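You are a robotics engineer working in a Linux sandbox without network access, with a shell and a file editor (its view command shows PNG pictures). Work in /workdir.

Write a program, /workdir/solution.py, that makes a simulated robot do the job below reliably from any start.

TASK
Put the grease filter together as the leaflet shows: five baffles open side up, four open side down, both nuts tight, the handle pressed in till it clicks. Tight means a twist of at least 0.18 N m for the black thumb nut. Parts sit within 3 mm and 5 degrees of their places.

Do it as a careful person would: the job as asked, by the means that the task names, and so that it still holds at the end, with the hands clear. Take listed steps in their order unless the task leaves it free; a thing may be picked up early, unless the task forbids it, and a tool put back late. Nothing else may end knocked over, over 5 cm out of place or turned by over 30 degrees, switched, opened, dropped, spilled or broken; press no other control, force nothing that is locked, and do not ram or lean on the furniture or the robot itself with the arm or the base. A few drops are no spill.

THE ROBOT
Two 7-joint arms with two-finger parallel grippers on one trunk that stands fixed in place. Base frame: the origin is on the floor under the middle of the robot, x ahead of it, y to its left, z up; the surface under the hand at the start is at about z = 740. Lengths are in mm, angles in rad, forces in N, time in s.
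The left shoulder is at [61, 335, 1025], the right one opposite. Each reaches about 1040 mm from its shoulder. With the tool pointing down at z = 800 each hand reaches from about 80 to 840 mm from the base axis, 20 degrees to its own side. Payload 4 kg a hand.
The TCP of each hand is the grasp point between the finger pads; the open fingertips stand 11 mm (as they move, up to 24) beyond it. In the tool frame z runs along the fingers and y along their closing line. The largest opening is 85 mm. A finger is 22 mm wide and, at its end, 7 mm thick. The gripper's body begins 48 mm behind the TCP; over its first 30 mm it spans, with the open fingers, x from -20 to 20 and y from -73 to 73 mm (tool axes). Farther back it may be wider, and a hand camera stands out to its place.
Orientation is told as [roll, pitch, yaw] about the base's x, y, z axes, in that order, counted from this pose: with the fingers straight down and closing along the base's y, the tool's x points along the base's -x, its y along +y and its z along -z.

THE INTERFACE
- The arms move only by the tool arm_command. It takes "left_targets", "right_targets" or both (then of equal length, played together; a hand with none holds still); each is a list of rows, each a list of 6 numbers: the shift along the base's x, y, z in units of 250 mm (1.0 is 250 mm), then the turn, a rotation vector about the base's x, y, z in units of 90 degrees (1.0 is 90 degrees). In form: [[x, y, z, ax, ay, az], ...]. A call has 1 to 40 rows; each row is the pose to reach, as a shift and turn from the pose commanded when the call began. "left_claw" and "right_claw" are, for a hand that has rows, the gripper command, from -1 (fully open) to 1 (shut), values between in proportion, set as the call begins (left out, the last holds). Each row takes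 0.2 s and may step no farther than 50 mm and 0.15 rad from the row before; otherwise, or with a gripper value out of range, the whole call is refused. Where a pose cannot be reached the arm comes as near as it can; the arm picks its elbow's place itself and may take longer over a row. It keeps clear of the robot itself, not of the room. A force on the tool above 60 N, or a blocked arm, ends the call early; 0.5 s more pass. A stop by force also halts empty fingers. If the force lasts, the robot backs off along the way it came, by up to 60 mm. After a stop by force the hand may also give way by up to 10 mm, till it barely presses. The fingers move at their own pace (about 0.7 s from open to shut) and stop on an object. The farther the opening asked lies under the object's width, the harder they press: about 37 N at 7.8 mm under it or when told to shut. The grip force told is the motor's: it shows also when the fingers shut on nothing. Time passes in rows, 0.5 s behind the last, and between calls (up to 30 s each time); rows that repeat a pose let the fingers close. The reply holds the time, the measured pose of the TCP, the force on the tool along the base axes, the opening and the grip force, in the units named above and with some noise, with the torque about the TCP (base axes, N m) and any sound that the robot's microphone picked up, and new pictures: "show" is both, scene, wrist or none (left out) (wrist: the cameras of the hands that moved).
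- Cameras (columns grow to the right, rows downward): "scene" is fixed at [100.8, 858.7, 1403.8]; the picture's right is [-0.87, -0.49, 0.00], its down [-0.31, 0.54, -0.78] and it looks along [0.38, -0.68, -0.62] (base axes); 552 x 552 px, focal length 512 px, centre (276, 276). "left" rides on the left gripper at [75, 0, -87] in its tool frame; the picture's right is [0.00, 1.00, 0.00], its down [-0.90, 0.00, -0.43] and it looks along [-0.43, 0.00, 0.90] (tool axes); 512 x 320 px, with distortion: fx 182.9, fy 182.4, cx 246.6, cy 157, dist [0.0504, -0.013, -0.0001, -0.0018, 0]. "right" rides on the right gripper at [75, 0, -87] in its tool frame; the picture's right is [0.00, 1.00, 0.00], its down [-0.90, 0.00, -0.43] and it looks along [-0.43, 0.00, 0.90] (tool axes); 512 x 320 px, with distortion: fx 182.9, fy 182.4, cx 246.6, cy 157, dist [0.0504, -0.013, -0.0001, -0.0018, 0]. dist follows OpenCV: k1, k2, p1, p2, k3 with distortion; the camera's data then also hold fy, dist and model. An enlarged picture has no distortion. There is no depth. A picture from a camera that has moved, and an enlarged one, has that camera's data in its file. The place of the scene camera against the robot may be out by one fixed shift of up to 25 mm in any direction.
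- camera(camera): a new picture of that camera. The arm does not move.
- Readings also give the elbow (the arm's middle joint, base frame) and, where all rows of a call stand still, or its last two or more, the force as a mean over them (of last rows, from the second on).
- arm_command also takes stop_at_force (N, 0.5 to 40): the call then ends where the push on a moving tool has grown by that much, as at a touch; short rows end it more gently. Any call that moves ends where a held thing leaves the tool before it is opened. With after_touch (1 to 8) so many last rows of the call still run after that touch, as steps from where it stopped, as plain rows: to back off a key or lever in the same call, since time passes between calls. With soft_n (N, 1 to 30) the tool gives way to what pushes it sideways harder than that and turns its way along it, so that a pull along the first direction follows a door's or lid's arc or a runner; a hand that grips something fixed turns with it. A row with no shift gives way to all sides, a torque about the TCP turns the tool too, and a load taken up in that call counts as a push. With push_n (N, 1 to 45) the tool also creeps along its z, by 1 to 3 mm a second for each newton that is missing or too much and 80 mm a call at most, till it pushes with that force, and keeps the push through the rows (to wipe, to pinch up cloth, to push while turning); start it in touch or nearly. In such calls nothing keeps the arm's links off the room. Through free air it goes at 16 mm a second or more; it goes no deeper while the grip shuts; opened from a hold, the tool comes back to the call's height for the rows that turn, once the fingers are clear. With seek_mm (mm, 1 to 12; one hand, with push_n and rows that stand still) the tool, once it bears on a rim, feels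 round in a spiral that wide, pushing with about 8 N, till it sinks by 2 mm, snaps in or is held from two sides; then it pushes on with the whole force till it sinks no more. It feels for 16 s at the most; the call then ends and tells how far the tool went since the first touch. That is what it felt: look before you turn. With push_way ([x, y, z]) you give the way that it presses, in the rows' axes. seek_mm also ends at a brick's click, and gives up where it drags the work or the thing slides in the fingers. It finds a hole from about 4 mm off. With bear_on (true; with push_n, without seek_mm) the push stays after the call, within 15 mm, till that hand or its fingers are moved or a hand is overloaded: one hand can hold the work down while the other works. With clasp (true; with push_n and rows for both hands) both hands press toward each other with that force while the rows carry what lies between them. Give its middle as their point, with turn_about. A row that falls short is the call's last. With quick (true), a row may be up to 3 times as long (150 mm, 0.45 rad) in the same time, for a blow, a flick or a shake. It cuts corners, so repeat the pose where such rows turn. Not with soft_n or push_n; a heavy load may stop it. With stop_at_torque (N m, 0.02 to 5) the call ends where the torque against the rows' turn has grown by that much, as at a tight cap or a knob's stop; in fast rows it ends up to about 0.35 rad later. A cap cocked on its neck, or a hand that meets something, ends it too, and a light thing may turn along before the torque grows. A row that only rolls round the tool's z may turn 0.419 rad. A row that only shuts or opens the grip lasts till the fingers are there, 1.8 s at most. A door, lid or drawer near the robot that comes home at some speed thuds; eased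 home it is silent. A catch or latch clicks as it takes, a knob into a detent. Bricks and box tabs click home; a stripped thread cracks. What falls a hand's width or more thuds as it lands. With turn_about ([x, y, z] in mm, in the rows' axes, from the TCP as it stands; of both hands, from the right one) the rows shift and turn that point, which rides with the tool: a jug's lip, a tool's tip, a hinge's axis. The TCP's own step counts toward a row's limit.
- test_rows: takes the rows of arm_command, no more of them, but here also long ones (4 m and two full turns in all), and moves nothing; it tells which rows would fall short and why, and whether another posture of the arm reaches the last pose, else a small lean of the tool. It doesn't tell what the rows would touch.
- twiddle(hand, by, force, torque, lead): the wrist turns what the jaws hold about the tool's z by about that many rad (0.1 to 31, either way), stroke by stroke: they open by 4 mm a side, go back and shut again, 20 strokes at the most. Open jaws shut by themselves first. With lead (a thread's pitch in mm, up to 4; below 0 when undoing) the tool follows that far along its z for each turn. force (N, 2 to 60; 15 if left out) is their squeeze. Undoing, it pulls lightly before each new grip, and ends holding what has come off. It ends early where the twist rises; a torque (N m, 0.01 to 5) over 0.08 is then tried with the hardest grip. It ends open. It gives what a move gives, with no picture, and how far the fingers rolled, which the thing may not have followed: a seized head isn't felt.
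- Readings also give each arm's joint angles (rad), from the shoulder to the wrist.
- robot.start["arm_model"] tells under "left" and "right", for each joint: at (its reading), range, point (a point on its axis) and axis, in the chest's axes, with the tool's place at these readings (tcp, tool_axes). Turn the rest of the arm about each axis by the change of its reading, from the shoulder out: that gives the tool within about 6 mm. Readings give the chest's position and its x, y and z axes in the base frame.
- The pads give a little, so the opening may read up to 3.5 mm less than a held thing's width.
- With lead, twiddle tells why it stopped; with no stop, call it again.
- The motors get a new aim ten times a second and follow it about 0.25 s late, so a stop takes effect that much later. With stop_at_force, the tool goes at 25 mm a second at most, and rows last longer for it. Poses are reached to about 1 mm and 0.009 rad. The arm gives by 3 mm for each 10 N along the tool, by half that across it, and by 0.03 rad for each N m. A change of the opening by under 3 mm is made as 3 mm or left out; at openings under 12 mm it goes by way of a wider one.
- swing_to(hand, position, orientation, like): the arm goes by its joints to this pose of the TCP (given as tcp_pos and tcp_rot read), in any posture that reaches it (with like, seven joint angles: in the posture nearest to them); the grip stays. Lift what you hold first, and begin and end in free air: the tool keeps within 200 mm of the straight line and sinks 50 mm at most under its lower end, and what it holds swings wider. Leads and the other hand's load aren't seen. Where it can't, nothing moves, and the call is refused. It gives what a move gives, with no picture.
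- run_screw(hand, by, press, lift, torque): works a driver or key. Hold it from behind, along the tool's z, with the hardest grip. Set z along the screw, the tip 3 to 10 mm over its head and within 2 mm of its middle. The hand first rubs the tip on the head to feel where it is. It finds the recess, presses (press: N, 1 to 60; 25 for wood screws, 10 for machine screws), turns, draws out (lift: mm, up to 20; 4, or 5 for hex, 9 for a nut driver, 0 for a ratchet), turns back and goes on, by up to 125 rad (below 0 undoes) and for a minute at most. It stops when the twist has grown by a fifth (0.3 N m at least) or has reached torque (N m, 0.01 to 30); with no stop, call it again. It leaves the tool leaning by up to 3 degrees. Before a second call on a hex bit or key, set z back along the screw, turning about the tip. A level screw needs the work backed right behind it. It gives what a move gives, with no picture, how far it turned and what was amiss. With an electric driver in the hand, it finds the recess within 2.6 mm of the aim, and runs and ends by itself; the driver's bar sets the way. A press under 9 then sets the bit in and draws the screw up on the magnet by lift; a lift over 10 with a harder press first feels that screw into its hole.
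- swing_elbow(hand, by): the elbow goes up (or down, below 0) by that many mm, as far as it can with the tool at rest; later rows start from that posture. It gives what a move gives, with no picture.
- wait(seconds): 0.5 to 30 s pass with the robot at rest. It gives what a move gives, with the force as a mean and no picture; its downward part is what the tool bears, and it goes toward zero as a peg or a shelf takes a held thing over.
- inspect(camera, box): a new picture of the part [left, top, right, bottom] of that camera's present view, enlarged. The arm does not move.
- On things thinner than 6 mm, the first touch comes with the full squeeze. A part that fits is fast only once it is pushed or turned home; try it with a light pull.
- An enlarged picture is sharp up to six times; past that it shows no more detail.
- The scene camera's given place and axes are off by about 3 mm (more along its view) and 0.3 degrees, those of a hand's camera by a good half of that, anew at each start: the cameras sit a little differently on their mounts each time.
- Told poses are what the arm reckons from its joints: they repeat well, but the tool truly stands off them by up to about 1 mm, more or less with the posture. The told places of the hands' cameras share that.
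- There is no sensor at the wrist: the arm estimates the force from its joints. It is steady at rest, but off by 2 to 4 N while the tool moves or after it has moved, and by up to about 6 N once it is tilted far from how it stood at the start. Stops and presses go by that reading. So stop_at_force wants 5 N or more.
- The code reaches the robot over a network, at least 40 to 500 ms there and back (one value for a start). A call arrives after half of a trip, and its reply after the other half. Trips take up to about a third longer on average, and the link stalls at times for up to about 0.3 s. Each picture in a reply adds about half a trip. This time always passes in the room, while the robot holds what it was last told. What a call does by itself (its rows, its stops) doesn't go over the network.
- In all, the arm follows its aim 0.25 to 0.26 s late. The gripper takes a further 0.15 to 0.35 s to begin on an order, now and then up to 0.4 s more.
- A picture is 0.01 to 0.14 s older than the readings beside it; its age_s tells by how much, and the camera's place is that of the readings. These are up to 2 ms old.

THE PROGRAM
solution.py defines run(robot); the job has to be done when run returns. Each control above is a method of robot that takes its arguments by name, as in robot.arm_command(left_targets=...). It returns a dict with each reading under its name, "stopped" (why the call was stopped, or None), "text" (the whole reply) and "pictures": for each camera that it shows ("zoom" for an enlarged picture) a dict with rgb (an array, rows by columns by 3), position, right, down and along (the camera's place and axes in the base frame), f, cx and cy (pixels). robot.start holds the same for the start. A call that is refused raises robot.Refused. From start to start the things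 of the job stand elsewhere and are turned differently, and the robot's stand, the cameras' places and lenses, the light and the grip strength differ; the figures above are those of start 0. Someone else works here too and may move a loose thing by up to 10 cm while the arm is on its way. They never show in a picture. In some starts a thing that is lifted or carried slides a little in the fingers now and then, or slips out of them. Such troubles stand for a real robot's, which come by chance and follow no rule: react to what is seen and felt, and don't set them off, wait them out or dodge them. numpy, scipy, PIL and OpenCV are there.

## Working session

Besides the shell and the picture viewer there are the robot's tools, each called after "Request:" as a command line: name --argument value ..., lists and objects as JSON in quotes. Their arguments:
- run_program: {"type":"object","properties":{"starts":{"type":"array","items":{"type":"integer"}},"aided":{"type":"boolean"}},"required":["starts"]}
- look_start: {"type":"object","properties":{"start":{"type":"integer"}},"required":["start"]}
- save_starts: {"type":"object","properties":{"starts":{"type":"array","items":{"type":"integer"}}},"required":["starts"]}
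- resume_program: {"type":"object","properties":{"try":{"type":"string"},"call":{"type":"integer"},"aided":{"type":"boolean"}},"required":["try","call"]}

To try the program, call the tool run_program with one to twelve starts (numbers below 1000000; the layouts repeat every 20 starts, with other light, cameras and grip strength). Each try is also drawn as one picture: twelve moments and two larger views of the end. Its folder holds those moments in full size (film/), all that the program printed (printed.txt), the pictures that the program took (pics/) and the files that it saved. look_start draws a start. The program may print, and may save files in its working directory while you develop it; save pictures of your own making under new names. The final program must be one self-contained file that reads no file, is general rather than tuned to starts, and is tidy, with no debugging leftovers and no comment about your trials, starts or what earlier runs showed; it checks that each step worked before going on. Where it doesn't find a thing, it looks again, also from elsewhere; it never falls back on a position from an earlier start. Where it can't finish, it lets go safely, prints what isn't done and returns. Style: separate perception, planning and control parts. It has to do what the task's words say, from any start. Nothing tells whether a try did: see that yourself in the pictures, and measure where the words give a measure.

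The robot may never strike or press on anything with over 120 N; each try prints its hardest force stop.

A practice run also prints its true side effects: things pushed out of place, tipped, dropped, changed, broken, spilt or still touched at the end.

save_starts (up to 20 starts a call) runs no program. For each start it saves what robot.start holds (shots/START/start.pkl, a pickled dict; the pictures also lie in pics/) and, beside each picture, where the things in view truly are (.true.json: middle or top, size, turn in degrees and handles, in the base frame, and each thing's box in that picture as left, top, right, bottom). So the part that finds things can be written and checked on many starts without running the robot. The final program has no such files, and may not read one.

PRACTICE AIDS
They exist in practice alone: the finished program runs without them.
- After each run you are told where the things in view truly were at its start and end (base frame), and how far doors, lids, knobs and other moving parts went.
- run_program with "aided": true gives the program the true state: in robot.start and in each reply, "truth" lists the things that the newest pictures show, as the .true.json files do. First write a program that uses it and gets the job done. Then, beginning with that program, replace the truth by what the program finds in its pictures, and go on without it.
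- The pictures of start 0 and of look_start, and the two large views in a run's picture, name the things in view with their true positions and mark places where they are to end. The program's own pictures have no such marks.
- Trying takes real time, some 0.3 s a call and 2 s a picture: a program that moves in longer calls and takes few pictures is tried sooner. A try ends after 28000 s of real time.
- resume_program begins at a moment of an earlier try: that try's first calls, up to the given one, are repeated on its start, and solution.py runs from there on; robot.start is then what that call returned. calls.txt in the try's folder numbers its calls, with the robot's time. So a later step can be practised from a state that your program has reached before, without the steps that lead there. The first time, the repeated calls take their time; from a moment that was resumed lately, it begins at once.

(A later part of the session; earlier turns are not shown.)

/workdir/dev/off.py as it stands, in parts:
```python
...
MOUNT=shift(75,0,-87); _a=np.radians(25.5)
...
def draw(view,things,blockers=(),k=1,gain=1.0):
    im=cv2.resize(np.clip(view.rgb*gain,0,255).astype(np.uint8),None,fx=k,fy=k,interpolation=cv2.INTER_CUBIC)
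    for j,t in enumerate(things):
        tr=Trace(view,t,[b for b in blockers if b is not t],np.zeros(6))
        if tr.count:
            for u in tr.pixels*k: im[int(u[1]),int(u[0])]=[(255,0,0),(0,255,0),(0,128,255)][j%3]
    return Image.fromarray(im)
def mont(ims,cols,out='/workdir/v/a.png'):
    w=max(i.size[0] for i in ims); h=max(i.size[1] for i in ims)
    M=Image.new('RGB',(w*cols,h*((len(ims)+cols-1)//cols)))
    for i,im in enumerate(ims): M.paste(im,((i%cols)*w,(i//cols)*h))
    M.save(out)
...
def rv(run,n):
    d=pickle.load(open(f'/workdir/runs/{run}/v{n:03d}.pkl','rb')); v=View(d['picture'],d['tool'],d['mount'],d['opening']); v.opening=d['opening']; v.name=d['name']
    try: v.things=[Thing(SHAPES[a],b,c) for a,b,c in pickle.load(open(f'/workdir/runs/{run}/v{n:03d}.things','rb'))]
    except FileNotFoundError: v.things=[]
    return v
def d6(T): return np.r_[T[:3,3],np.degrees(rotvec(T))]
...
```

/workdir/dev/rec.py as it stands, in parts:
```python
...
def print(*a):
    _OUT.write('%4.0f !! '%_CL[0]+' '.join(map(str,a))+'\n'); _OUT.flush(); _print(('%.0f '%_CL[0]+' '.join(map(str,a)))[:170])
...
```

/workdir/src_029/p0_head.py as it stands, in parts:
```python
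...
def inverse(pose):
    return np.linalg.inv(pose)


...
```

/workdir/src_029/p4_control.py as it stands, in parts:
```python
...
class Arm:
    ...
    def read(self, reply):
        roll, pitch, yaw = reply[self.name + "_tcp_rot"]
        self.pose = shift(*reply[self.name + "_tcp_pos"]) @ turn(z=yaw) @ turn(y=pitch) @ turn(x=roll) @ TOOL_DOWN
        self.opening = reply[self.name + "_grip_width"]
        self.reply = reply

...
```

Request:
run_program --starts '[44,48,50,51,52,53,54,55,56,57,58,59]'

```text
start 44: the program ran to its end; ended at 1204 s after 557 calls; force stops 0; side effects: none; picture: runs/030_start44/film.png
truly, at the start (base frame, mm): filter frame middle [662.0, 115.0, 768.0], turned -3.0 degrees; steel baffle middle [670.0, 273.0, 749.0], turned -93.0 degrees; steel baffle middle [673.0, 338.0, 749.0], turned -91.0 degrees; steel baffle middle [665.0, 392.0, 749.0], turned -90.0 degrees; steel baffle middle [622.0, 452.0, 749.0], turned -89.0 degrees; steel baffle middle [730.0, 556.0, 749.0], turned 119.0 degrees; steel baffle middle [611.0, -72.0, 749.0], turned -97.0 degrees; steel baffle middle [642.0, -159.0, 749.0], turned -89.0 degrees; steel baffle middle [721.0, -238.0, 749.0], turned -76.0 degrees; steel baffle middle [630.0, -332.0, 749.0], turned -79.0 degrees; clamp bar middle [486.0, 365.0, 746.0], turned 91.0 degrees; black thumb nut middle [441.0, 31.0, 747.0], turned -84.0 degrees; black thumb nut middle [427.0, -296.0, 747.0], turned -113.0 degrees; black filter handle middle [435.0, -178.0, 747.0], turned 78.0 degrees; handle block middle [500.0, -250.0, 747.0], turned -90.0 degrees; long black divider middle [572.0, -600.0, 768.0], turned -90.0 degrees
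truly, at the end (base frame, mm): filter frame middle [527.0, 31.0, 768.0], turned -2.0 degrees; steel baffle middle [427.0, 34.0, 752.0], turned 178.0 degrees; steel baffle middle [628.0, 29.0, 752.0], turned 178.0 degrees; steel baffle middle [578.0, 30.0, 752.0], turned 178.0 degrees; steel baffle middle [528.0, 31.0, 752.0], turned -2.0 degrees; steel baffle middle [477.0, 33.0, 752.0], turned 178.0 degrees; steel baffle middle [603.0, 30.0, 761.0], turned 178.0 degrees; steel baffle middle [553.0, 30.0, 761.0], turned 178.0 degrees; steel baffle middle [503.0, 32.0, 761.0], turned -2.0 degrees; steel baffle middle [452.0, 34.0, 761.0], turned 178.0 degrees; clamp bar middle [527.0, 31.0, 777.0], turned 178.0 degrees; black thumb nut middle [400.0, 35.0, 790.0], turned -109.0 degrees; black thumb nut middle [654.0, 28.0, 790.0], turned -115.0 degrees; black filter handle middle [527.0, 31.0, 794.0], turned 178.0 degrees; green marker middle [485.0, -670.0, 756.0], turned -90.0 degrees; long black divider middle [572.0, -600.0, 768.0], turned -90.0 degrees
solution.py:1775: RuntimeWarning: invalid value encountered in arccos
  if isinstance(x,Plan): return 'side %d cost %.1f %s grasp %s tilt %.0f w %.0f seat %s'%(x.side,x.cost,_fmt(x.thing),apply(x.grasp.tool,[0,0,23]),np.degrees(np.arccos(-x.grasp.tool[2,2])),x.grasp.width,x.seat[:3,3])+(' handover' if x.second else '')+(' in seat' if x.in_seat else '')
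1204 The filter is assembled.
real 1233 s, cpu 61 s, 106 pictures

start 48: the program ran to its end; ended at 1387 s after 637 calls; force stops 0; side effects: none; picture: runs/030_start48/film.png
truly, at the start (base frame, mm): filter frame middle [546.0, 77.0, 768.0], turned -84.0 degrees; steel baffle middle [566.0, 270.0, 749.0], turned -86.0 degrees; steel baffle middle [565.0, 330.0, 749.0], turned -90.0 degrees; steel baffle middle [558.0, 389.0, 749.0], turned -93.0 degrees; steel baffle middle [580.0, 454.0, 749.0], turned -89.0 degrees; steel baffle middle [593.0, 613.0, 749.0], turned 72.0 degrees; steel baffle middle [514.0, -110.0, 749.0], turned -89.0 degrees; steel baffle middle [595.0, -163.0, 749.0], turned -90.0 degrees; steel baffle middle [617.0, -245.0, 749.0], turned -89.0 degrees; steel baffle middle [534.0, -361.0, 749.0], turned -90.0 degrees; clamp bar middle [392.0, 389.0, 746.0], turned -78.0 degrees; black thumb nut middle [357.0, 142.0, 747.0], turned -143.0 degrees; black thumb nut middle [351.0, -151.0, 747.0], turned -164.0 degrees; black filter handle middle [362.0, 2.0, 747.0], turned -145.0 degrees; leaflet middle [814.0, 203.0, 873.0], turned -88.0 degrees; handle block middle [400.0, -250.0, 747.0], turned -90.0 degrees
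truly, at the end (base frame, mm): filter frame middle [544.0, 74.0, 768.0], turned -84.0 degrees; steel baffle middle [544.0, 74.0, 752.0], turned -84.0 degrees; steel baffle middle [535.0, 174.0, 752.0], turned -84.0 degrees; steel baffle middle [555.0, -26.0, 752.0], turned -84.0 degrees; steel baffle middle [549.0, 24.0, 752.0], turned -84.0 degrees; steel baffle middle [539.0, 124.0, 752.0], turned 96.0 degrees; steel baffle middle [551.0, 0.0, 761.0], turned -84.0 degrees; steel baffle middle [537.0, 150.0, 761.0], turned -84.0 degrees; steel baffle middle [541.0, 100.0, 761.0], turned -84.0 degrees; steel baffle middle [547.0, 50.0, 761.0], turned -84.0 degrees; clamp bar middle [544.0, 75.0, 777.0], turned -84.0 degrees; black thumb nut middle [531.0, 201.0, 790.0], turned -166.0 degrees; black thumb nut middle [558.0, -52.0, 790.0], turned 66.0 degrees; black filter handle middle [544.0, 75.0, 794.0], turned 96.0 degrees; long black divider middle [472.0, -600.0, 768.0], turned -90.0 degrees; short white divider middle [524.0, -600.0, 768.0], turned 90.0 degrees
95 Setback with the outer baffles, open side up: no baffle, open side up is where one was seen
183 Setback with the outer baffles, open side up: no baffle, open side up is where one was seen
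387 Setback with the inner baffles, open side up: no part for the inner baffles, open side up is to be seen
1387 The filter is assembled.
real 1642 s, cpu 292 s, 164 pictures

start 50: the program ran to its end; ended at 1152 s after 545 calls; force stops 0; side effects: none; picture: runs/030_start50/film.png
truly, at the start (base frame, mm): filter frame middle [663.0, 54.0, 768.0], turned -90.0 degrees; steel baffle middle [764.0, 226.0, 749.0], turned -90.0 degrees; steel baffle middle [727.0, 298.0, 749.0], turned -83.0 degrees; steel baffle middle [669.0, 393.0, 749.0], turned -85.0 degrees; steel baffle middle [666.0, 460.0, 749.0], turned -94.0 degrees; steel baffle middle [605.0, 638.0, 749.0], turned -169.0 degrees; steel baffle middle [655.0, -129.0, 749.0], turned -89.0 degrees; steel baffle middle [665.0, -183.0, 749.0], turned -90.0 degrees; steel baffle middle [663.0, -245.0, 749.0], turned -96.0 degrees; steel baffle middle [617.0, -354.0, 749.0], turned -93.0 degrees; clamp bar middle [484.0, 449.0, 746.0], turned -111.0 degrees; black thumb nut middle [513.0, 141.0, 747.0], turned -36.0 degrees; black thumb nut middle [451.0, -316.0, 747.0], turned 93.0 degrees; black filter handle middle [429.0, -239.0, 747.0], turned 83.0 degrees; handle block middle [500.0, -250.0, 747.0], turned -90.0 degrees
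truly, at the end (base frame, mm): filter frame middle [660.0, 54.0, 768.0], turned -90.0 degrees; steel baffle middle [661.0, -47.0, 752.0], turned -89.0 degrees; steel baffle middle [661.0, 3.0, 752.0], turned -90.0 degrees; steel baffle middle [661.0, 153.0, 752.0], turned -90.0 degrees; steel baffle middle [661.0, 54.0, 752.0], turned -90.0 degrees; steel baffle middle [660.0, 104.0, 752.0], turned -90.0 degrees; steel baffle middle [660.0, 29.0, 761.0], turned -90.0 degrees; steel baffle middle [661.0, 79.0, 761.0], turned -90.0 degrees; steel baffle middle [660.0, 130.0, 761.0], turned -90.0 degrees; steel baffle middle [662.0, -22.0, 761.0], turned 90.0 degrees; clamp bar middle [660.0, 54.0, 777.0], turned -90.0 degrees; black thumb nut middle [660.0, 181.0, 790.0], turned -101.0 degrees; black thumb nut middle [661.0, -73.0, 790.0], turned 84.0 degrees; black filter handle middle [660.0, 54.0, 794.0], turned 90.0 degrees; green marker middle [485.0, -670.0, 756.0], turned -90.0 degrees; long black divider middle [572.0, -600.0, 768.0], turned -90.0 degrees
solution.py:1775: RuntimeWarning: invalid value encountered in arccos
  if isinstance(x,Plan): return 'side %d cost %.1f %s grasp %s tilt %.0f w %.0f seat %s'%(x.side,x.cost,_fmt(x.thing),apply(x.grasp.tool,[0,0,23]),np.degrees(np.arccos(-x.grasp.tool[2,2])),x.grasp.width,x.seat[:3,3])+(' handover' if x.second else '')+(' in seat' if x.in_seat else '')
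1152 The filter is assembled.
real 1191 s, cpu 62 s, 104 pictures

start 51: the program ran to its end; ended at 1576 s after 634 calls; force stops 0; side effects: none; picture: runs/030_start51/film.png
truly, at the start (base frame, mm): 
truly, at the end (base frame, mm): filter frame middle [523.0, -78.0, 768.0], turned 80.0 degrees; steel baffle middle [506.0, -177.0, 752.0], turned -100.0 degrees; steel baffle middle [515.0, -128.0, 752.0], turned -100.0 degrees; steel baffle middle [541.0, 19.0, 752.0], turned -100.0 degrees; steel baffle middle [523.0, -79.0, 752.0], turned -100.0 degrees; steel baffle middle [532.0, -30.0, 752.0], turned -100.0 degrees; steel baffle middle [528.0, -54.0, 761.0], turned -100.0 degrees; steel baffle middle [536.0, -4.0, 761.0], turned -100.0 degrees; steel baffle middle [510.0, -152.0, 761.0], turned -100.0 degrees; steel baffle middle [518.0, -103.0, 761.0], turned -100.0 degrees; clamp bar middle [524.0, -78.0, 777.0], turned -100.0 degrees; black thumb nut middle [501.0, -203.0, 790.0], turned -134.0 degrees; black thumb nut middle [546.0, 47.0, 790.0], turned -60.0 degrees; black filter handle middle [524.0, -78.0, 794.0], turned 80.0 degrees; rinse aid box middle [594.0, 585.0, 825.0], turned -90.0 degrees; handle block middle [350.0, -400.0, 747.0], turned -90.0 degrees
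188 Setback with the outer baffles, open side up: the grip is not as wide as the baffle, open side up
750 Setback with the clamp bar: the left arm stopped: stopped in row 3 (left hand): the held thing left the tool; the commanded pose is now the measured one
1576 The filter is assembled.
real 1513 s, cpu 108 s, 140 pictures

start 52: the program ran to its end; ended at 1396 s after 625 calls; force stops 0; side effects: none; picture: runs/030_start52/film.png
truly, at the start (base frame, mm): filter frame middle [502.0, -25.0, 768.0], turned -92.0 degrees; steel baffle middle [543.0, 165.0, 749.0], turned -90.0 degrees; steel baffle middle [534.0, 234.0, 749.0], turned -93.0 degrees; steel baffle middle [515.0, 292.0, 749.0], turned -90.0 degrees; steel baffle middle [511.0, 358.0, 749.0], turned -91.0 degrees; steel baffle middle [481.0, 468.0, 749.0], turned 49.0 degrees; steel baffle middle [503.0, -217.0, 749.0], turned -98.0 degrees; steel baffle middle [485.0, -288.0, 749.0], turned -92.0 degrees; steel baffle middle [502.0, -355.0, 749.0], turned -96.0 degrees; steel baffle middle [421.0, -450.0, 749.0], turned -94.0 degrees; clamp bar middle [314.0, 248.0, 746.0], turned -109.0 degrees; black thumb nut middle [337.0, -51.0, 747.0], turned 27.0 degrees; black thumb nut middle [309.0, 16.0, 747.0], turned 133.0 degrees; black filter handle middle [308.0, -137.0, 747.0], turned 142.0 degrees; handle block middle [350.0, -350.0, 747.0], turned -90.0 degrees; leaflet middle [807.0, -47.0, 873.0], turned -94.0 degrees
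truly, at the end (base frame, mm): filter frame middle [500.0, -27.0, 768.0], turned -92.0 degrees; steel baffle middle [497.0, -128.0, 752.0], turned -92.0 degrees; steel baffle middle [503.0, 73.0, 752.0], turned -92.0 degrees; steel baffle middle [499.0, -78.0, 752.0], turned -92.0 degrees; steel baffle middle [500.0, -28.0, 752.0], turned -92.0 degrees; steel baffle middle [502.0, 23.0, 752.0], turned 88.0 degrees; steel baffle middle [503.0, 49.0, 761.0], turned -92.0 degrees; steel baffle middle [497.0, -101.0, 761.0], turned -92.0 degrees; steel baffle middle [500.0, -1.0, 761.0], turned -92.0 degrees; steel baffle middle [500.0, -51.0, 761.0], turned -91.0 degrees; clamp bar middle [500.0, -26.0, 777.0], turned -92.0 degrees; black thumb nut middle [496.0, -154.0, 790.0], turned -12.0 degrees; black thumb nut middle [504.0, 100.0, 790.0], turned 105.0 degrees; black filter handle middle [500.0, -26.0, 794.0], turned 88.0 degrees; rinse aid box middle [594.0, 635.0, 825.0], turned -90.0 degrees; long black divider middle [422.0, -700.0, 768.0], turned -90.0 degrees
344 Setback with the baffles, open side down: the right arm stopped: stopped in row 3 (right hand): the held thing left the tool; the commanded pose is now the measured o
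440 Setback with the baffles, open side down: the right arm stopped: stopped in row 3 (right hand): the held thing left the tool; the commanded pose is now the measured o
1396 The filter is assembled.
real 1370 s, cpu 114 s, 140 pictures

start 53: the program ran to its end; ended at 1194 s after 554 calls; force stops 0; side effects: none; picture: runs/030_start53/film.png
truly, at the start (base frame, mm): 
truly, at the end (base frame, mm): filter frame middle [544.0, 125.0, 768.0], turned 165.0 degrees; steel baffle middle [641.0, 98.0, 752.0], turned -15.0 degrees; steel baffle middle [448.0, 151.0, 752.0], turned -15.0 degrees; steel baffle middle [593.0, 111.0, 752.0], turned 165.0 degrees; steel baffle middle [495.0, 138.0, 752.0], turned -15.0 degrees; steel baffle middle [544.0, 125.0, 752.0], turned 165.0 degrees; steel baffle middle [471.0, 144.0, 761.0], turned -15.0 degrees; steel baffle middle [617.0, 105.0, 761.0], turned -15.0 degrees; steel baffle middle [568.0, 118.0, 761.0], turned -15.0 degrees; steel baffle middle [519.0, 132.0, 761.0], turned -15.0 degrees; clamp bar middle [543.0, 126.0, 777.0], turned 165.0 degrees; black thumb nut middle [421.0, 159.0, 790.0], turned 136.0 degrees; black thumb nut middle [667.0, 92.0, 790.0], turned 77.0 degrees; black filter handle middle [543.0, 126.0, 794.0], turned -15.0 degrees; long black divider middle [472.0, -550.0, 768.0], turned -90.0 degrees; green marker middle [385.0, -620.0, 756.0], turned -90.0 degrees
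181 Setback with the inner baffles, open side up: the grip is not as wide as the baffle, open side up
1194 The filter is assembled.
real 1235 s, cpu 92 s, 120 pictures

start 54: the program ran to its end; ended at 1296 s after 545 calls; force stops 0; side effects: none; picture: runs/030_start54/film.png
truly, at the start (base frame, mm): 
truly, at the end (base frame, mm): filter frame middle [605.0, 203.0, 768.0], turned -4.0 degrees; steel baffle middle [706.0, 195.0, 752.0], turned -4.0 degrees; steel baffle middle [506.0, 211.0, 752.0], turned -4.0 degrees; steel baffle middle [656.0, 199.0, 752.0], turned -4.0 degrees; steel baffle middle [606.0, 203.0, 752.0], turned 176.0 degrees; steel baffle middle [556.0, 206.0, 752.0], turned -4.0 degrees; steel baffle middle [581.0, 205.0, 761.0], turned -4.0 degrees; steel baffle middle [681.0, 197.0, 761.0], turned 176.0 degrees; steel baffle middle [631.0, 201.0, 761.0], turned -4.0 degrees; steel baffle middle [530.0, 209.0, 761.0], turned 176.0 degrees; clamp bar middle [604.0, 204.0, 777.0], turned 176.0 degrees; black thumb nut middle [479.0, 213.0, 790.0], turned 60.0 degrees; black thumb nut middle [732.0, 194.0, 790.0], turned 113.0 degrees; black filter handle middle [604.0, 204.0, 794.0], turned 176.0 degrees; long black divider middle [522.0, -600.0, 768.0], turned -90.0 degrees; green marker middle [435.0, -670.0, 756.0], turned -90.0 degrees
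1296 The filter is assembled.
real 1310 s, cpu 65 s, 106 pictures

start 55: the program ran to its end; ended at 1276 s after 513 calls; force stops 0; side effects: none; picture: runs/030_start55/film.png
truly, at the start (base frame, mm): filter frame middle [425.0, 112.0, 768.0], turned -91.0 degrees; steel baffle middle [443.0, 292.0, 749.0], turned 91.0 degrees; steel baffle middle [505.0, 363.0, 749.0], turned -87.0 degrees; steel baffle middle [515.0, 477.0, 749.0], turned -89.0 degrees; steel baffle middle [392.0, 614.0, 749.0], turned 178.0 degrees; steel baffle middle [643.0, 633.0, 749.0], turned -78.0 degrees; steel baffle middle [465.0, -65.0, 749.0], turned -90.0 degrees; steel baffle middle [436.0, -135.0, 749.0], turned -99.0 degrees; steel baffle middle [501.0, -208.0, 749.0], turned -90.0 degrees; steel baffle middle [442.0, -276.0, 749.0], turned -86.0 degrees; clamp bar middle [253.0, 513.0, 746.0], turned 88.0 degrees; black thumb nut middle [260.0, -106.0, 747.0], turned 100.0 degrees; black thumb nut middle [432.0, -376.0, 747.0], turned 169.0 degrees; black filter handle middle [299.0, -336.0, 747.0], turned -74.0 degrees; leaflet middle [732.0, 212.0, 873.0], turned -95.0 degrees; handle block middle [300.0, -200.0, 747.0], turned -90.0 degrees
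truly, at the end (base frame, mm): filter frame middle [422.0, 111.0, 768.0], turned -91.0 degrees; steel baffle middle [421.0, 10.0, 752.0], turned 89.0 degrees; steel baffle middle [424.0, 210.0, 752.0], turned -91.0 degrees; steel baffle middle [421.0, 60.0, 752.0], turned -91.0 degrees; steel baffle middle [423.0, 160.0, 752.0], turned 89.0 degrees; steel baffle middle [422.0, 110.0, 752.0], turned -91.0 degrees; steel baffle middle [422.0, 86.0, 761.0], turned -91.0 degrees; steel baffle middle [424.0, 186.0, 761.0], turned -91.0 degrees; steel baffle middle [421.0, 35.0, 761.0], turned -91.0 degrees; steel baffle middle [422.0, 137.0, 761.0], turned -91.0 degrees; clamp bar middle [422.0, 111.0, 777.0], turned 89.0 degrees; black thumb nut middle [424.0, 238.0, 790.0], turned 70.0 degrees; black thumb nut middle [420.0, -16.0, 790.0], turned -156.0 degrees; black filter handle middle [422.0, 111.0, 794.0], turned 89.0 degrees; short white divider middle [424.0, -550.0, 768.0], turned 90.0 degrees; long black divider middle [372.0, -550.0, 768.0], turned -90.0 degrees
1276 The filter is assembled.
real 1249 s, cpu 65 s, 104 pictures

start 56: the program ran to its end; ended at 1182 s after 516 calls; force stops 0; side effects: none; picture: runs/030_start56/film.png
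truly, at the start (base frame, mm): 
truly, at the end (base frame, mm): filter frame middle [603.0, -60.0, 768.0], turned -93.0 degrees; steel baffle middle [599.0, -161.0, 752.0], turned -93.0 degrees; steel baffle middle [608.0, 39.0, 752.0], turned -93.0 degrees; steel baffle middle [602.0, -60.0, 752.0], turned -93.0 degrees; steel baffle middle [601.0, -111.0, 752.0], turned -93.0 degrees; steel baffle middle [606.0, -10.0, 752.0], turned 87.0 degrees; steel baffle middle [606.0, 16.0, 761.0], turned -93.0 degrees; steel baffle middle [599.0, -136.0, 761.0], turned -93.0 degrees; steel baffle middle [605.0, -34.0, 761.0], turned -93.0 degrees; steel baffle middle [602.0, -85.0, 761.0], turned -93.0 degrees; clamp bar middle [603.0, -61.0, 777.0], turned -93.0 degrees; black thumb nut middle [596.0, -187.0, 790.0], turned 158.0 degrees; black thumb nut middle [610.0, 67.0, 790.0], turned 9.0 degrees; black filter handle middle [603.0, -61.0, 794.0], turned 87.0 degrees; handle block middle [450.0, -400.0, 747.0], turned -90.0 degrees; long black divider middle [522.0, -750.0, 768.0], turned -90.0 degrees
1182 The filter is assembled.
real 1211 s, cpu 65 s, 104 pictures

start 57: the program ran to its end; ended at 1493 s after 630 calls; force stops 0; side effects: none; picture: runs/030_start57/film.png
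truly, at the start (base frame, mm): 
truly, at the end (base frame, mm): filter frame middle [567.0, 81.0, 768.0], turned -88.0 degrees; steel baffle middle [564.0, 182.0, 752.0], turned -88.0 degrees; steel baffle middle [569.0, 30.0, 752.0], turned -88.0 degrees; steel baffle middle [571.0, -18.0, 752.0], turned 92.0 degrees; steel baffle middle [567.0, 131.0, 752.0], turned 92.0 degrees; steel baffle middle [568.0, 80.0, 752.0], turned 92.0 degrees; steel baffle middle [569.0, 6.0, 761.0], turned -88.0 degrees; steel baffle middle [566.0, 157.0, 761.0], turned -88.0 degrees; steel baffle middle [567.0, 106.0, 761.0], turned -88.0 degrees; steel baffle middle [569.0, 56.0, 761.0], turned -89.0 degrees; clamp bar middle [568.0, 81.0, 777.0], turned -88.0 degrees; black thumb nut middle [563.0, 208.0, 790.0], turned 128.0 degrees; black thumb nut middle [572.0, -46.0, 790.0], turned 70.0 degrees; black filter handle middle [568.0, 81.0, 794.0], turned 92.0 degrees; long black divider middle [472.0, -600.0, 768.0], turned -90.0 degrees; short white divider middle [524.0, -600.0, 768.0], turned 90.0 degrees
380 Setback with the baffles, open side down: the fingers met something on their way to the baffle, open side down
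694 Setback with the clamp bar: the left arm stopped: stopped in row 3 (left hand): the held thing left the tool; the commanded pose is now the measured one
1493 The filter is assembled.
real 1415 s, cpu 103 s, 140 pictures

start 58: the program ran to its end; ended at 1510 s after 643 calls; force stops 0; side effects: none; picture: runs/030_start58/film.png
truly, at the start (base frame, mm): 
truly, at the end (base frame, mm): filter frame middle [449.0, 58.0, 768.0], turned 1.0 degrees; steel baffle middle [350.0, 55.0, 752.0], turned -179.0 degrees; steel baffle middle [550.0, 60.0, 752.0], turned -179.0 degrees; steel baffle middle [399.0, 57.0, 752.0], turned -178.0 degrees; steel baffle middle [449.0, 58.0, 752.0], turned 1.0 degrees; steel baffle middle [499.0, 59.0, 752.0], turned 1.0 degrees; steel baffle middle [373.0, 56.0, 761.0], turned 1.0 degrees; steel baffle middle [524.0, 59.0, 761.0], turned -179.0 degrees; steel baffle middle [424.0, 57.0, 761.0], turned -179.0 degrees; steel baffle middle [474.0, 59.0, 761.0], turned -178.0 degrees; clamp bar middle [450.0, 58.0, 777.0], turned 1.0 degrees; black thumb nut middle [322.0, 55.0, 790.0], turned -52.0 degrees; black thumb nut middle [576.0, 61.0, 790.0], turned -115.0 degrees; black filter handle middle [450.0, 58.0, 794.0], turned 1.0 degrees; long black divider middle [422.0, -600.0, 768.0], turned -90.0 degrees; short white divider middle [474.0, -600.0, 768.0], turned 90.0 degrees
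224 Setback with the inner baffles, open side up: the grip is not as wide as the baffle, open side up
402 Setback with the inner baffles, open side up: the left arm stopped: stopped in row 3 (left hand): the held thing left the tool; the commanded pose is now the measured
1509 The filter is assembled.
real 1616 s, cpu 183 s, 144 pictures

start 59: the program ran to its end; ended at 2152 s after 884 calls; force stops 0; side effects: none; picture: runs/030_start59/film.png
truly, at the start (base frame, mm): filter frame middle [547.0, 87.0, 768.0], turned -95.0 degrees; steel baffle middle [562.0, 266.0, 749.0], turned -91.0 degrees; steel baffle middle [502.0, 331.0, 749.0], turned -93.0 degrees; steel baffle middle [541.0, 391.0, 749.0], turned -88.0 degrees; steel baffle middle [602.0, 453.0, 749.0], turned -92.0 degrees; steel baffle middle [510.0, 574.0, 749.0], turned -67.0 degrees; steel baffle middle [540.0, -123.0, 749.0], turned -85.0 degrees; steel baffle middle [529.0, -189.0, 749.0], turned -90.0 degrees; steel baffle middle [620.0, -253.0, 749.0], turned -93.0 degrees; steel baffle middle [560.0, -347.0, 749.0], turned -72.0 degrees; clamp bar middle [334.0, 323.0, 746.0], turned -107.0 degrees; black thumb nut middle [431.0, 488.0, 747.0], turned 106.0 degrees; black thumb nut middle [373.0, 128.0, 747.0], turned 27.0 degrees; black filter handle middle [303.0, 32.0, 747.0], turned 100.0 degrees; handle block middle [350.0, -250.0, 747.0], turned -90.0 degrees; leaflet middle [799.0, 132.0, 873.0], turned -90.0 degrees
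truly, at the end (base frame, mm): filter frame middle [544.0, 88.0, 768.0], turned -95.0 degrees; steel baffle middle [536.0, -13.0, 752.0], turned -95.0 degrees; steel baffle middle [552.0, 188.0, 752.0], turned -95.0 degrees; steel baffle middle [544.0, 88.0, 752.0], turned -95.0 degrees; steel baffle middle [539.0, 37.0, 752.0], turned -95.0 degrees; steel baffle middle [548.0, 138.0, 752.0], turned -95.0 degrees; steel baffle middle [550.0, 164.0, 761.0], turned -95.0 degrees; steel baffle middle [542.0, 64.0, 761.0], turned -95.0 degrees; steel baffle middle [538.0, 12.0, 761.0], turned -95.0 degrees; steel baffle middle [546.0, 114.0, 761.0], turned -95.0 degrees; clamp bar middle [543.0, 87.0, 777.0], turned -95.0 degrees; black thumb nut middle [554.0, 214.0, 790.0], turned 77.0 degrees; black thumb nut middle [533.0, -39.0, 790.0], turned -4.0 degrees; black filter handle middle [543.0, 87.0, 794.0], turned 85.0 degrees; long black divider middle [422.0, -600.0, 768.0], turned -90.0 degrees; short white divider middle [474.0, -600.0, 768.0], turned 90.0 degrees
167 Setback with the outer baffles, open side up: the left arm stopped: stopped in row 6 (left hand): the held thing left the tool; the commanded pose is now the measured
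335 Setback with the inner baffles, open side up: the fingers met something on their way to the baffle, open side up
660 Setback with the baffles, open side down: the right arm stopped: stopped in row 6 (right hand): the held thing left the tool; the commanded pose is now the measured o
874 Setback with the baffles, open side down: no way is found to fit the baffles, open side down
973 Setback with the baffles, open side down: no way is found to fit the baffles, open side down
1079 Setback with the baffles, open side down: no way is found to fit the baffles, open side down
1206 Setback with the baffles, open side down: no baffle, open side down is where one was seen
2152 The filter is assembled.
real 2318 s, cpu 546 s, 252 pictures
```

```bash
cd /workdir; f(){ grep -v "~" runs/030_start$1/log.txt | sed -n "$2" | cut -c1-210; echo ------; }; f 48 1,62p
```

```text
  58 strays
  58 survey
     #1-23
     <frame [546.   77.5 740. ] 95.8 s=0.50>
     <down [ 594.1 -163.7  740. ] 0.4 s=0.84>
     <down [ 615.8 -245.4  740. ] 0.9 s=0.84>
     <handle block [ 399.2 -251.   740. ] 89.8 s=0.84>
     <down [ 533.1 -361.3  740. ] 0.3 s=0.84>
     <nut [ 350.4 -152.6  740. ] 0.0 s=0.83>
     <down [ 513.3 -110.   740. ] 1.7 s=0.81>
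     <nut [356.4 142.6 740. ] 0.0 s=0.72>
     <handle, on its side [360.5   1.9 740. ] -144.6 s=0.71>
     <up [567.5 272.3 740. ] 4.4 s=0.57>
     <up [594.3 615.5 740. ] 162.0 s=0.55>
     <up [566.6 331.  740. ] 0.2 s=0.55>
     <clamp bar [391.7 390.2 740. ] 102.2 s=0.53>
     <down [557.3 390.3 740. ] 176.8 s=0.51>
     <down [578.2 453.3 740. ] 0.7 s=0.46>
     <obstacle [692. 762. 740.] 0.0 s=1.00>
     <obstacle [ 460. -595.  740.] 0.0 s=1.00>
     <obstacle [ 608. -600.  740.] 0.0 s=1.00>
     <obstacle [ 555. -600.  740.] 0.0 s=1.00>
     <obstacle [ 499. -601.  740.] 0.0 s=1.00>
  58 plan side 1 cost 10.8 <up [567.5 272.3 740. ] 4.4 s=0.57> grasp [ 25.  -16.8   5.5] tilt 0 w 2 seat [-100.    0.    3.]
  95 examine #25 #26 <up [564.8 271.4 740. ] 4.5 s=0.33> [-2.7 -0.8  0.   0.   0.   0.1]
  95 !! Setback with the outer baffles, open side up: no baffle, open side up is where one was seen
 146 strays
 146 survey
     #27-45
     <frame [545.8  77.7 740. ] 95.7 s=0.49>
     <down [ 615.5 -245.7  740. ] 0.8 s=0.85>
     <down [ 593.9 -163.8  740. ] 0.4 s=0.84>
     <down [ 532.9 -361.8  740. ] 0.2 s=0.84>
     <nut [ 350.3 -152.6  740. ] 0.0 s=0.84>
     <handle block [ 399.  -251.1  740. ] 89.9 s=0.83>
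     <down [ 513.  -110.1  740. ] 1.7 s=0.79>
     <handle, on its side [360.4   2.  740. ] -144.6 s=0.71>
     <nut [356.3 143.  740. ] 0.0 s=0.71>
     <up [594.1 615.6 740. ] 162.1 s=0.56>
     <down [564.  331.3 740. ] 0.2 s=0.53>
     <clamp bar [392.1 390.2 740. ] 102.4 s=0.52>
     <down [557.1 390.2 740. ] 176.8 s=0.51>
     <obstacle [692. 762. 740.] 0.0 s=1.00>
     <obstacle [ 460. -596.  740.] 0.0 s=1.00>
     <obstacle [ 608. -601.  740.] 0.0 s=1.00>
     <obstacle [ 555. -601.  740.] 0.0 s=1.00>
     <obstacle [ 499. -601.  740.] 0.0 s=1.00>
 146 plan side 1 cost 11.9 <up [594.1 615.6 740. ] 162.1 s=0.56> grasp [-25.   16.8   5.5] tilt 0 w 2 seat [-100.    0.    3.]
 183 examine #47 #48 <up [592.1 615.3 740. ] 161.8 s=0.45> [ 1.8  0.9  0.   0.   0.  -0.3]
 183 !! Setback with the outer baffles, open side up: no baffle, open side up is where one was seen
 234 strays
 234 survey
     #49-67
     <frame [545.3  78.2 740. ] 95.9 s=0.62>
     <down [ 533.  -361.7  740. ] 0.2 s=0.86>
     <handle block [ 399.2 -251.2  740. ] 89.6 s=0.83>
     <nut [356.2 143.3 740. ] 0.0 s=0.82>
     <nut [ 350.5 -152.7  740. ] 0.0 s=0.82>
     <down [ 593.9 -164.   740. ] 0.4 s=0.81>
     <down [ 615.7 -245.7  740. ] 0.8 s=0.78>
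     <down [ 513.2 -110.3  740. ] 1.7 s=0.74>
     <handle, on its side [360.3   2.5 740. ] -144.8 s=0.72>
------
```

```bash
cd /workdir && for s in 51 53 57 58; do echo == $s; grep -v "~" runs/030_start$s/log.txt | grep -B4 -E "!! Setback" | cut -c1-220; done
```

```text
== 51
 164 confirm #30 <up [ 509.1 -177.6  743. ] 169.9 s=0.76> [-0.3  0.6  0.   0.   0.   0.1]
 164 plan side 1 cost 5.8 <up [534.2 176.1 740. ] 2.5 s=0.75> grasp [-25.  -16.8   5.5] tilt 0 w 2 seat [100.   0.   3.]
 179 examine #31 #32 <up [535.  175.1 740. ] 2.7 s=0.65> [ 0.7 -1.   0.   0.   0.   0.2]
 188 grip l [510.7 157.2 768.6] w=0.0 F=[1.0, -0.1, 0.1] 
 188 !! Setback with the outer baffles, open side up: the grip is not as wide as the baffle, open side up
--
 727 confirm #96 <down [ 519.3 -102.5  752.3] 169.9 s=0.90> [0.2 0.  0.  0.  0.  0. ]
 727 plan side 1 cost 2.1 <clamp bar [355.5 205.3 740. ] 95.1 s=0.74> grasp [0.  0.  3.7] tilt 0 w 22 seat [ 0.   0.  30.4]
 739 examine #97 #98 <clamp bar [355.9 204.4 740. ] 94.9 s=0.87> [-0.9 -0.3  0.   0.   0.  -0.2]
 749 grip l [355.5 204.6 766.8] w=22.1 F=[-1.0, 2.0, 1.4] 
 750 !! Setback with the clamp bar: the left arm stopped: stopped in row 3 (left hand): the held thing left the tool; the commanded pose is now the measured one
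== 53
 166 confirm #36 <up [444.4 150.8 743. ] 74.7 s=0.65> [ 0.6  0.2  0.   0.   0.  -0. ]
 166 plan side 1 cost 3.8 <up [579.7 444.3 740. ] 174.3 s=0.71> grasp [0.  0.  3.8] tilt 0 w 36 seat [-50.   0.   3.]
 172 examine #37 #38 <up [580.8 444.9 740. ] 173.7 s=0.76> [-1.  -0.6  0.   0.   0.  -0.6]
 181 grip l [580.3 445.2 767. ] w=0.0 F=[1.1, 0.1, 0.6] 
 181 !! Setback with the inner baffles, open side up: the grip is not as wide as the baffle, open side up
== 57
 359 frame #54 <frame [569.6  80.5 740.2] 91.8 s=0.86> [-0.1 -0.5]
 359 confirm #54 <up [568.7 131.5 743. ] -178.1 s=0.72> [-0.8 -1.   0.   0.   0.   0.1]
 359 plan side -1 cost 8.4 <down [ 658.2 -165.5  740. ] 178.2 s=0.78> grasp [25.   0.   6.3] tilt 0 w 36 seat [75.   0.  12.3]
 374 examine #55 #56 <down [ 657.8 -165.8  740. ] 178.3 s=0.72> [0.3 0.3 0.  0.  0.  0.1]
 380 !! Setback with the baffles, open side down: the fingers met something on their way to the baffle, open side down
--
 672 confirm #96 <down [569.5  55.4 752.3] 1.8 s=0.86> [ 0.7  0.2  0.   0.   0.  -0.3]
 672 plan side 1 cost 1.9 <clamp bar [379.6 403.1 740. ] 89.5 s=0.81> grasp [0.  0.  3.7] tilt 0 w 22 seat [ 0.   0.  30.4]
 684 examine #97 #98 <clamp bar [380.3 404.4 740. ] 89.5 s=0.84> [ 1.4 -0.7  0.   0.   0.  -0. ]
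 692 grip l [380.  404.1 767. ] w=22.0 F=[-0.5, -1.1, 10.1] 
 694 !! Setback with the clamp bar: the left arm stopped: stopped in row 3 (left hand): the held thing left the tool; the commanded pose is now the measured one
== 58
 204 confirm #36 <up [551.3  62.  743. ] -88.6 s=0.71> [-0.   0.8  0.   0.   0.  -0.2]
 204 plan side 1 cost 4.2 <up [572.6 403.  740. ] -0.3 s=0.70> grasp [0.  0.  3.8] tilt 0 w 36 seat [-50.   0.   3.]
 212 examine #37 #38 <up [572.6 403.4 740. ] -0.3 s=0.66> [-0.   0.4  0.   0.   0.  -0. ]
 224 grip l [572.5 403.3 766.5] w=0.0 F=[-1.4, 0.4, -1.2] 
 224 !! Setback with the inner baffles, open side up: the grip is not as wide as the baffle, open side up
--
 385 confirm #64 <up [400.4  58.6 743. ] 91.7 s=0.65> [-0.1 -0.6  0.   0.   0.   0.2]
 385 plan side 1 cost 4.6 <up [616.6 483.  740. ] 2.3 s=0.58> grasp [0.  0.  3.8] tilt 0 w 36 seat [0. 0. 3.]
 393 examine #65 #66 <up [615.4 480.7 740. ] 2.1 s=0.64> [-1.3 -2.2  0.   0.   0.  -0.3]
 401 grip l [615.6 480.6 767. ] w=36.0 F=[-0.3, -0.2, 0.0] 
 402 !! Setback with the inner baffles, open side up: the left arm stopped: stopped in row 3 (left hand): the held thing left the tool; the commanded pose is now the measured one
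```

```bash
cd /workdir && grep -v "~" runs/030_start48/log.txt | sed -n 62,135p | grep -v obstacle | cut -c1-200; cat > /tmp/t19.py <<'EOF'
exec(open('/workdir/dev/off.py').read())
run='030_start48'
import os
ims=[]
for n in range(1,28):
    v=rv(run,n); print(n,v.name,v.rgb.shape,d6(inverse(MOUNT)@v.mount),round(v.faint,2),round(float(v.grey.mean())))
for n in (19,21,23,25,26,48):
    v=rv(run,n); ims.append(draw(v,v.things[:1],k=1))
mont(ims,3)
EOF
python3 /tmp/t19.py
```

```text
     <handle, on its side [360.3   2.5 740. ] -144.8 s=0.72>
     <clamp bar [391.9 390.  740. ] 102.0 s=0.70>
     <up [579.2 455.1 740. ] 0.7 s=0.63>
     <up [564.3 330.5 740. ] 0.2 s=0.59>
     <up [557.1 390.  740. ] 176.6 s=0.57>
 234 plan side 1 cost 7.0 <up [557.1 390.  740. ] 176.6 s=0.57> grasp [-25.  -16.8   5.5] tilt 0 w 2 seat [-100.    0.    3.]
 271 examine #69 #70 <up [556.9 388.9 740. ] 176.5 s=0.67> [ 0.1  1.1  0.   0.   0.  -0.2]
 278 grip l [583.1 403.8 768.9] w=2.5 F=[-1.0, 0.5, -1.4] 
 280 lifted #71 <up [556.8 388.4 815.5] 176.6 s=0.60>
 284 hold #72 <up [555.3 -20.7 817.3] -174.4 s=0.69> [-0.2 -0.2 -0.   0.   0.   0. ]
 284 frame #72 <frame [545.4  76.9 739.8] 96.0 s=0.65> [ 0.1 -1.3]
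 286 hold #73 <up [555.7 -22.4 784.9] -173.9 s=0.59> [-0.2 -0.3 -0.   0.   0.1 -0.1]
 286 frame #73 <frame [545.3  77.4 739.7] 96.0 s=0.75> [-0.1  0.5]
 306 lowered l [578.4  -3.3 772. ] w=2.5 F=[-1.6, 0.3, 1.3]  [-0.1 -0.  -0.5 -0.3  0.  -0.2]
 312 frame #74 <frame [544.6  77.  739.6] 95.8 s=0.71> [-0.8 -0.4]
 312 confirm #74 <up [555.3 -23.4 743. ] -173.4 s=0.57> [-0.5  0.9  0.   0.   0.   0.8]
 312 plan side 1 cost 5.7 <up [564.2 329.8 740. ] 0.0 s=0.59> grasp [ 25.  -16.8   5.5] tilt 0 w 2 seat [100.   0.   3.]
 317 examine #75 #76 <up [564.1 329.4 740. ] 0.1 s=0.66> [-0.  -0.4  0.   0.   0.   0.1]
 325 grip l [588.9 312.3 768.1] w=2.5 F=[0.8, -0.1, -0.5] 
 326 lifted #77 <up [564.8 329.6 818.4] 0.1 s=0.53>
 328 hold #78 <up [535.2 175.7 818.1] 5.8 s=0.61> [ 0.5 -0.2  0.2  0.  -0.  -0. ]
 328 frame #78 <frame [545.   77.1 740.3] 95.8 s=0.69> [0.4 0.1]
 331 hold #79 <up [534.9 176.8 784.5] 5.9 s=0.63> [-0.  -0.3  0.   0.  -0.   0.1]
 331 frame #79 <frame [544.8  76.7 739.7] 95.8 s=0.79> [-0.2 -0.4]
 343 lowered l [561.2 162.1 771.2] w=2.5 F=[-0.4, 0.1, 2.2]  [0.4 0.3 0.1 0.  0.1 0. ]
 348 frame #80 <frame [544.4  76.7 739.8] 95.9 s=0.81> [-0.4  0. ]
 348 confirm #80 <up [534.8 175.8 743. ] 5.9 s=0.64> [ 0.6 -0.4  0.   0.   0.   0. ]
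 348 plan side 1 cost 2.3 <up [579.6 452.7 740. ] 0.4 s=0.63> grasp [0.  0.  3.8] tilt 0 w 36 seat [-50.   0.   3.]
 354 examine #81 #82 <up [579.2 453.  740. ] 0.5 s=0.58> [-0.4  0.2  0.   0.   0.   0. ]
 360 grip l [579.4 452.9 767.2] w=36.0 F=[-2.7, 0.1, 0.7] 
 362 lifted #83 <up [579.8 453.  815.9] 0.5 s=0.71>
 366 hold #84 <up [549.4  26.8 817.7] 6.1 s=0.56> [ 0.1  0.1 -0.1 -0.   0.1  0.1]
 366 frame #84 <frame [544.1  76.7 739.5] 96.0 s=0.67> [-0.3 -0. ]
 368 hold #85 <up [549.6  27.2 785.6] 6.1 s=0.66> [-0.  -0.1  0.5  0.  -0.  -0. ]
 368 frame #85 <frame [544.5  77.1 739.4] 96.0 s=0.75> [0.4 0.4]
 382 lowered l [549.3  27.1 770.1] w=36.0 F=[0.9, 0.5, 4.7]  [-0.3  0.2 -0.7  0.1 -0.1 -0.1]
 387 frame #86 <frame [544.   76.1 739.5] 96.0 s=0.73> [-0.5 -0.9]
 387 confirm #86 <up [549.1  26.3 743. ] 5.6 s=0.53> [-0.1 -0.1  0.   0.   0.  -0.4]
 387 !! Setback with the inner baffles, open side up: no part for the inner baffles, open side up is to be seen
 436 survey
     #87-102
     <frame [543.8  77.  740. ] 95.8 s=0.67>
     <down [ 533.2 -361.6  740. ] 0.3 s=0.90>
     <down [ 594.2 -163.8  740. ] 0.4 s=0.89>
     <down [ 615.9 -245.7  740. ] 0.9 s=0.85>
     <nut [ 350.5 -152.5  740. ] 0.0 s=0.84>
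     <nut [356.1 143.4 740. ] 0.0 s=0.84>
     <handle block [ 399.2 -251.   740. ] 89.8 s=0.84>
     <down [ 513.2 -110.2  740. ] 1.6 s=0.81>
     <handle, on its side [360.4   2.4 740. ] -145.1 s=0.74>
     <clamp bar [392.1 390.5 740. ] 102.0 s=0.70>
     <up [592.  615.3 740. ] 161.8 s=0.65>
     <up [565.  271.9 740. ] 4.5 s=0.63>
 436 plan side 1 cost 1.0 <up [565.  271.9 740. ] 4.5 s=0.63> grasp [0.  0.  3.8] tilt 0 w 36 seat [0. 0. 3.]
 473 examine #103 #104 <up [565.3 269.6 740. ] 4.2 s=0.62> [ 0.1 -2.3  0.   0.   0.  -0.3]
 481 grip l [565.5 270.1 767.3] w=36.0 F=[-0.9, 1.3, 0.9] 
 482 lifted #105 <up [565.7 269.9 818.2] 4.2 s=0.63>
 485 hold #106 <up [543.6  76.3 817.4] 5.8 s=0.63> [-0.3  0.1 -0.1 -0.   0.1  0.1]
 485 frame #106 <frame [544.2  75.9 739.5] 96.0 s=0.79> [ 0.3 -1.1]
 488 hold #107 <up [544.5  75.5 785. ] 5.7 s=0.66> [ 0.  -0.1  0.4  0.   0.  -0. ]
 488 frame #107 <frame [544.1  76.1 739.7] 95.9 s=0.80> [-0.1  0.3]
 505 lowered l [543.9  76.8 770.2] w=36.0 F=[-0.8, 0.3, 2.9]  [-0.4 -0.6 -0.7  0.3  0.   0.4]
 510 frame #108 <frame [543.6  75.8 739.7] 96.0 s=0.78> [-0.5 -0.3]
 510 confirm #108 <up [543.4  75.6 743. ] 5.8 s=0.53> [-0.2 -0.2  0.   0.   0.  -0.2]
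1 right (320, 512, 3) [ 0.   -1.53 -0.73 -0.06 -0.01 -0.01] 3.06 124
2 right (320, 512, 3) [ 0.   -1.53 -0.73 -0.06 -0.01 -0.01] 1.95 130
3 right (320, 512, 3) [ 0.   -1.53 -0.73 -0.06 -0.01 -0.01] 1.79 120
4 right (320, 512, 3) [ 0.   -1.53 -0.73 -0.06 -0.01 -0.01] 2.0 109
5 right (320, 512, 3) [ 0.   -1.53 -0.73 -0.06 -0.01 -0.01] 2.11 145
6 right (320, 512, 3) [ 0.   -1.53 -0.73 -0.06 -0.01 -0.01] 1.73 131
7 right (320, 512, 3) [ 0.   -1.53 -0.73 -0.06 -0.01 -0.01] 1.66 158
8 right (320, 512, 3) [ 0.   -1.53 -0.73 -0.06 -0.01 -0.01] 1.8 125
9 right (320, 512, 3) [ 0.   -1.53 -0.73 -0.06 -0.01 -0.01] 1.59 158
10 right (320, 512, 3) [ 0.   -1.53 -0.73 -0.06 -0.01 -0.01] 2.21 110
11 right (320, 512, 3) [ 0.   -1.53 -0.73 -0.06 -0.01 -0.01] 1.93 141
12 right (320, 512, 3) [ 0.   -1.53 -0.73 -0.06 -0.01 -0.01] 2.36 109
13 left (320, 512, 3) [-1.2   0.48 -0.77 -0.02 -0.   -0.01] 2.64 108
14 left (320, 512, 3) [-1.2   0.48 -0.77 -0.02 -0.   -0.01] 2.51 98
15 left (320, 512, 3) [-1.2   0.48 -0.77 -0.02 -0.   -0.01] 2.17 84
16 left (320, 512, 3) [-1.2   0.48 -0.77 -0.02 -0.   -0.01] 2.12 84
17 left (320, 512, 3) [-1.2   0.48 -0.77 -0.02 -0.   -0.01] 2.25 103
18 left (320, 512, 3) [-1.2   0.48 -0.77 -0.02 -0.   -0.01] 2.22 87
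19 left (320, 512, 3) [-1.2   0.48 -0.77 -0.02 -0.   -0.01] 2.64 109
20 left (320, 512, 3) [-1.2   0.48 -0.77 -0.02 -0.   -0.01] 1.94 88
21 left (320, 512, 3) [-1.2   0.48 -0.77 -0.02 -0.   -0.01] 2.17 121
22 left (320, 512, 3) [-1.2   0.48 -0.77 -0.02 -0.   -0.01] 1.74 83
23 left (320, 512, 3) [-1.2   0.48 -0.77 -0.02 -0.   -0.01] 1.76 110
24 left (320, 512, 3) [-1.2   0.48 -0.77 -0.02 -0.   -0.01] 1.86 81
25 left (320, 512, 3) [-1.2   0.48 -0.77 -0.02 -0.   -0.01] 2.54 95
26 left (320, 512, 3) [-1.2   0.48 -0.77 -0.02 -0.   -0.01] 2.51 97
27 right (320, 512, 3) [-0.61 -0.91 -1.57 -0.06 -0.01 -0.01] 3.1 128
```

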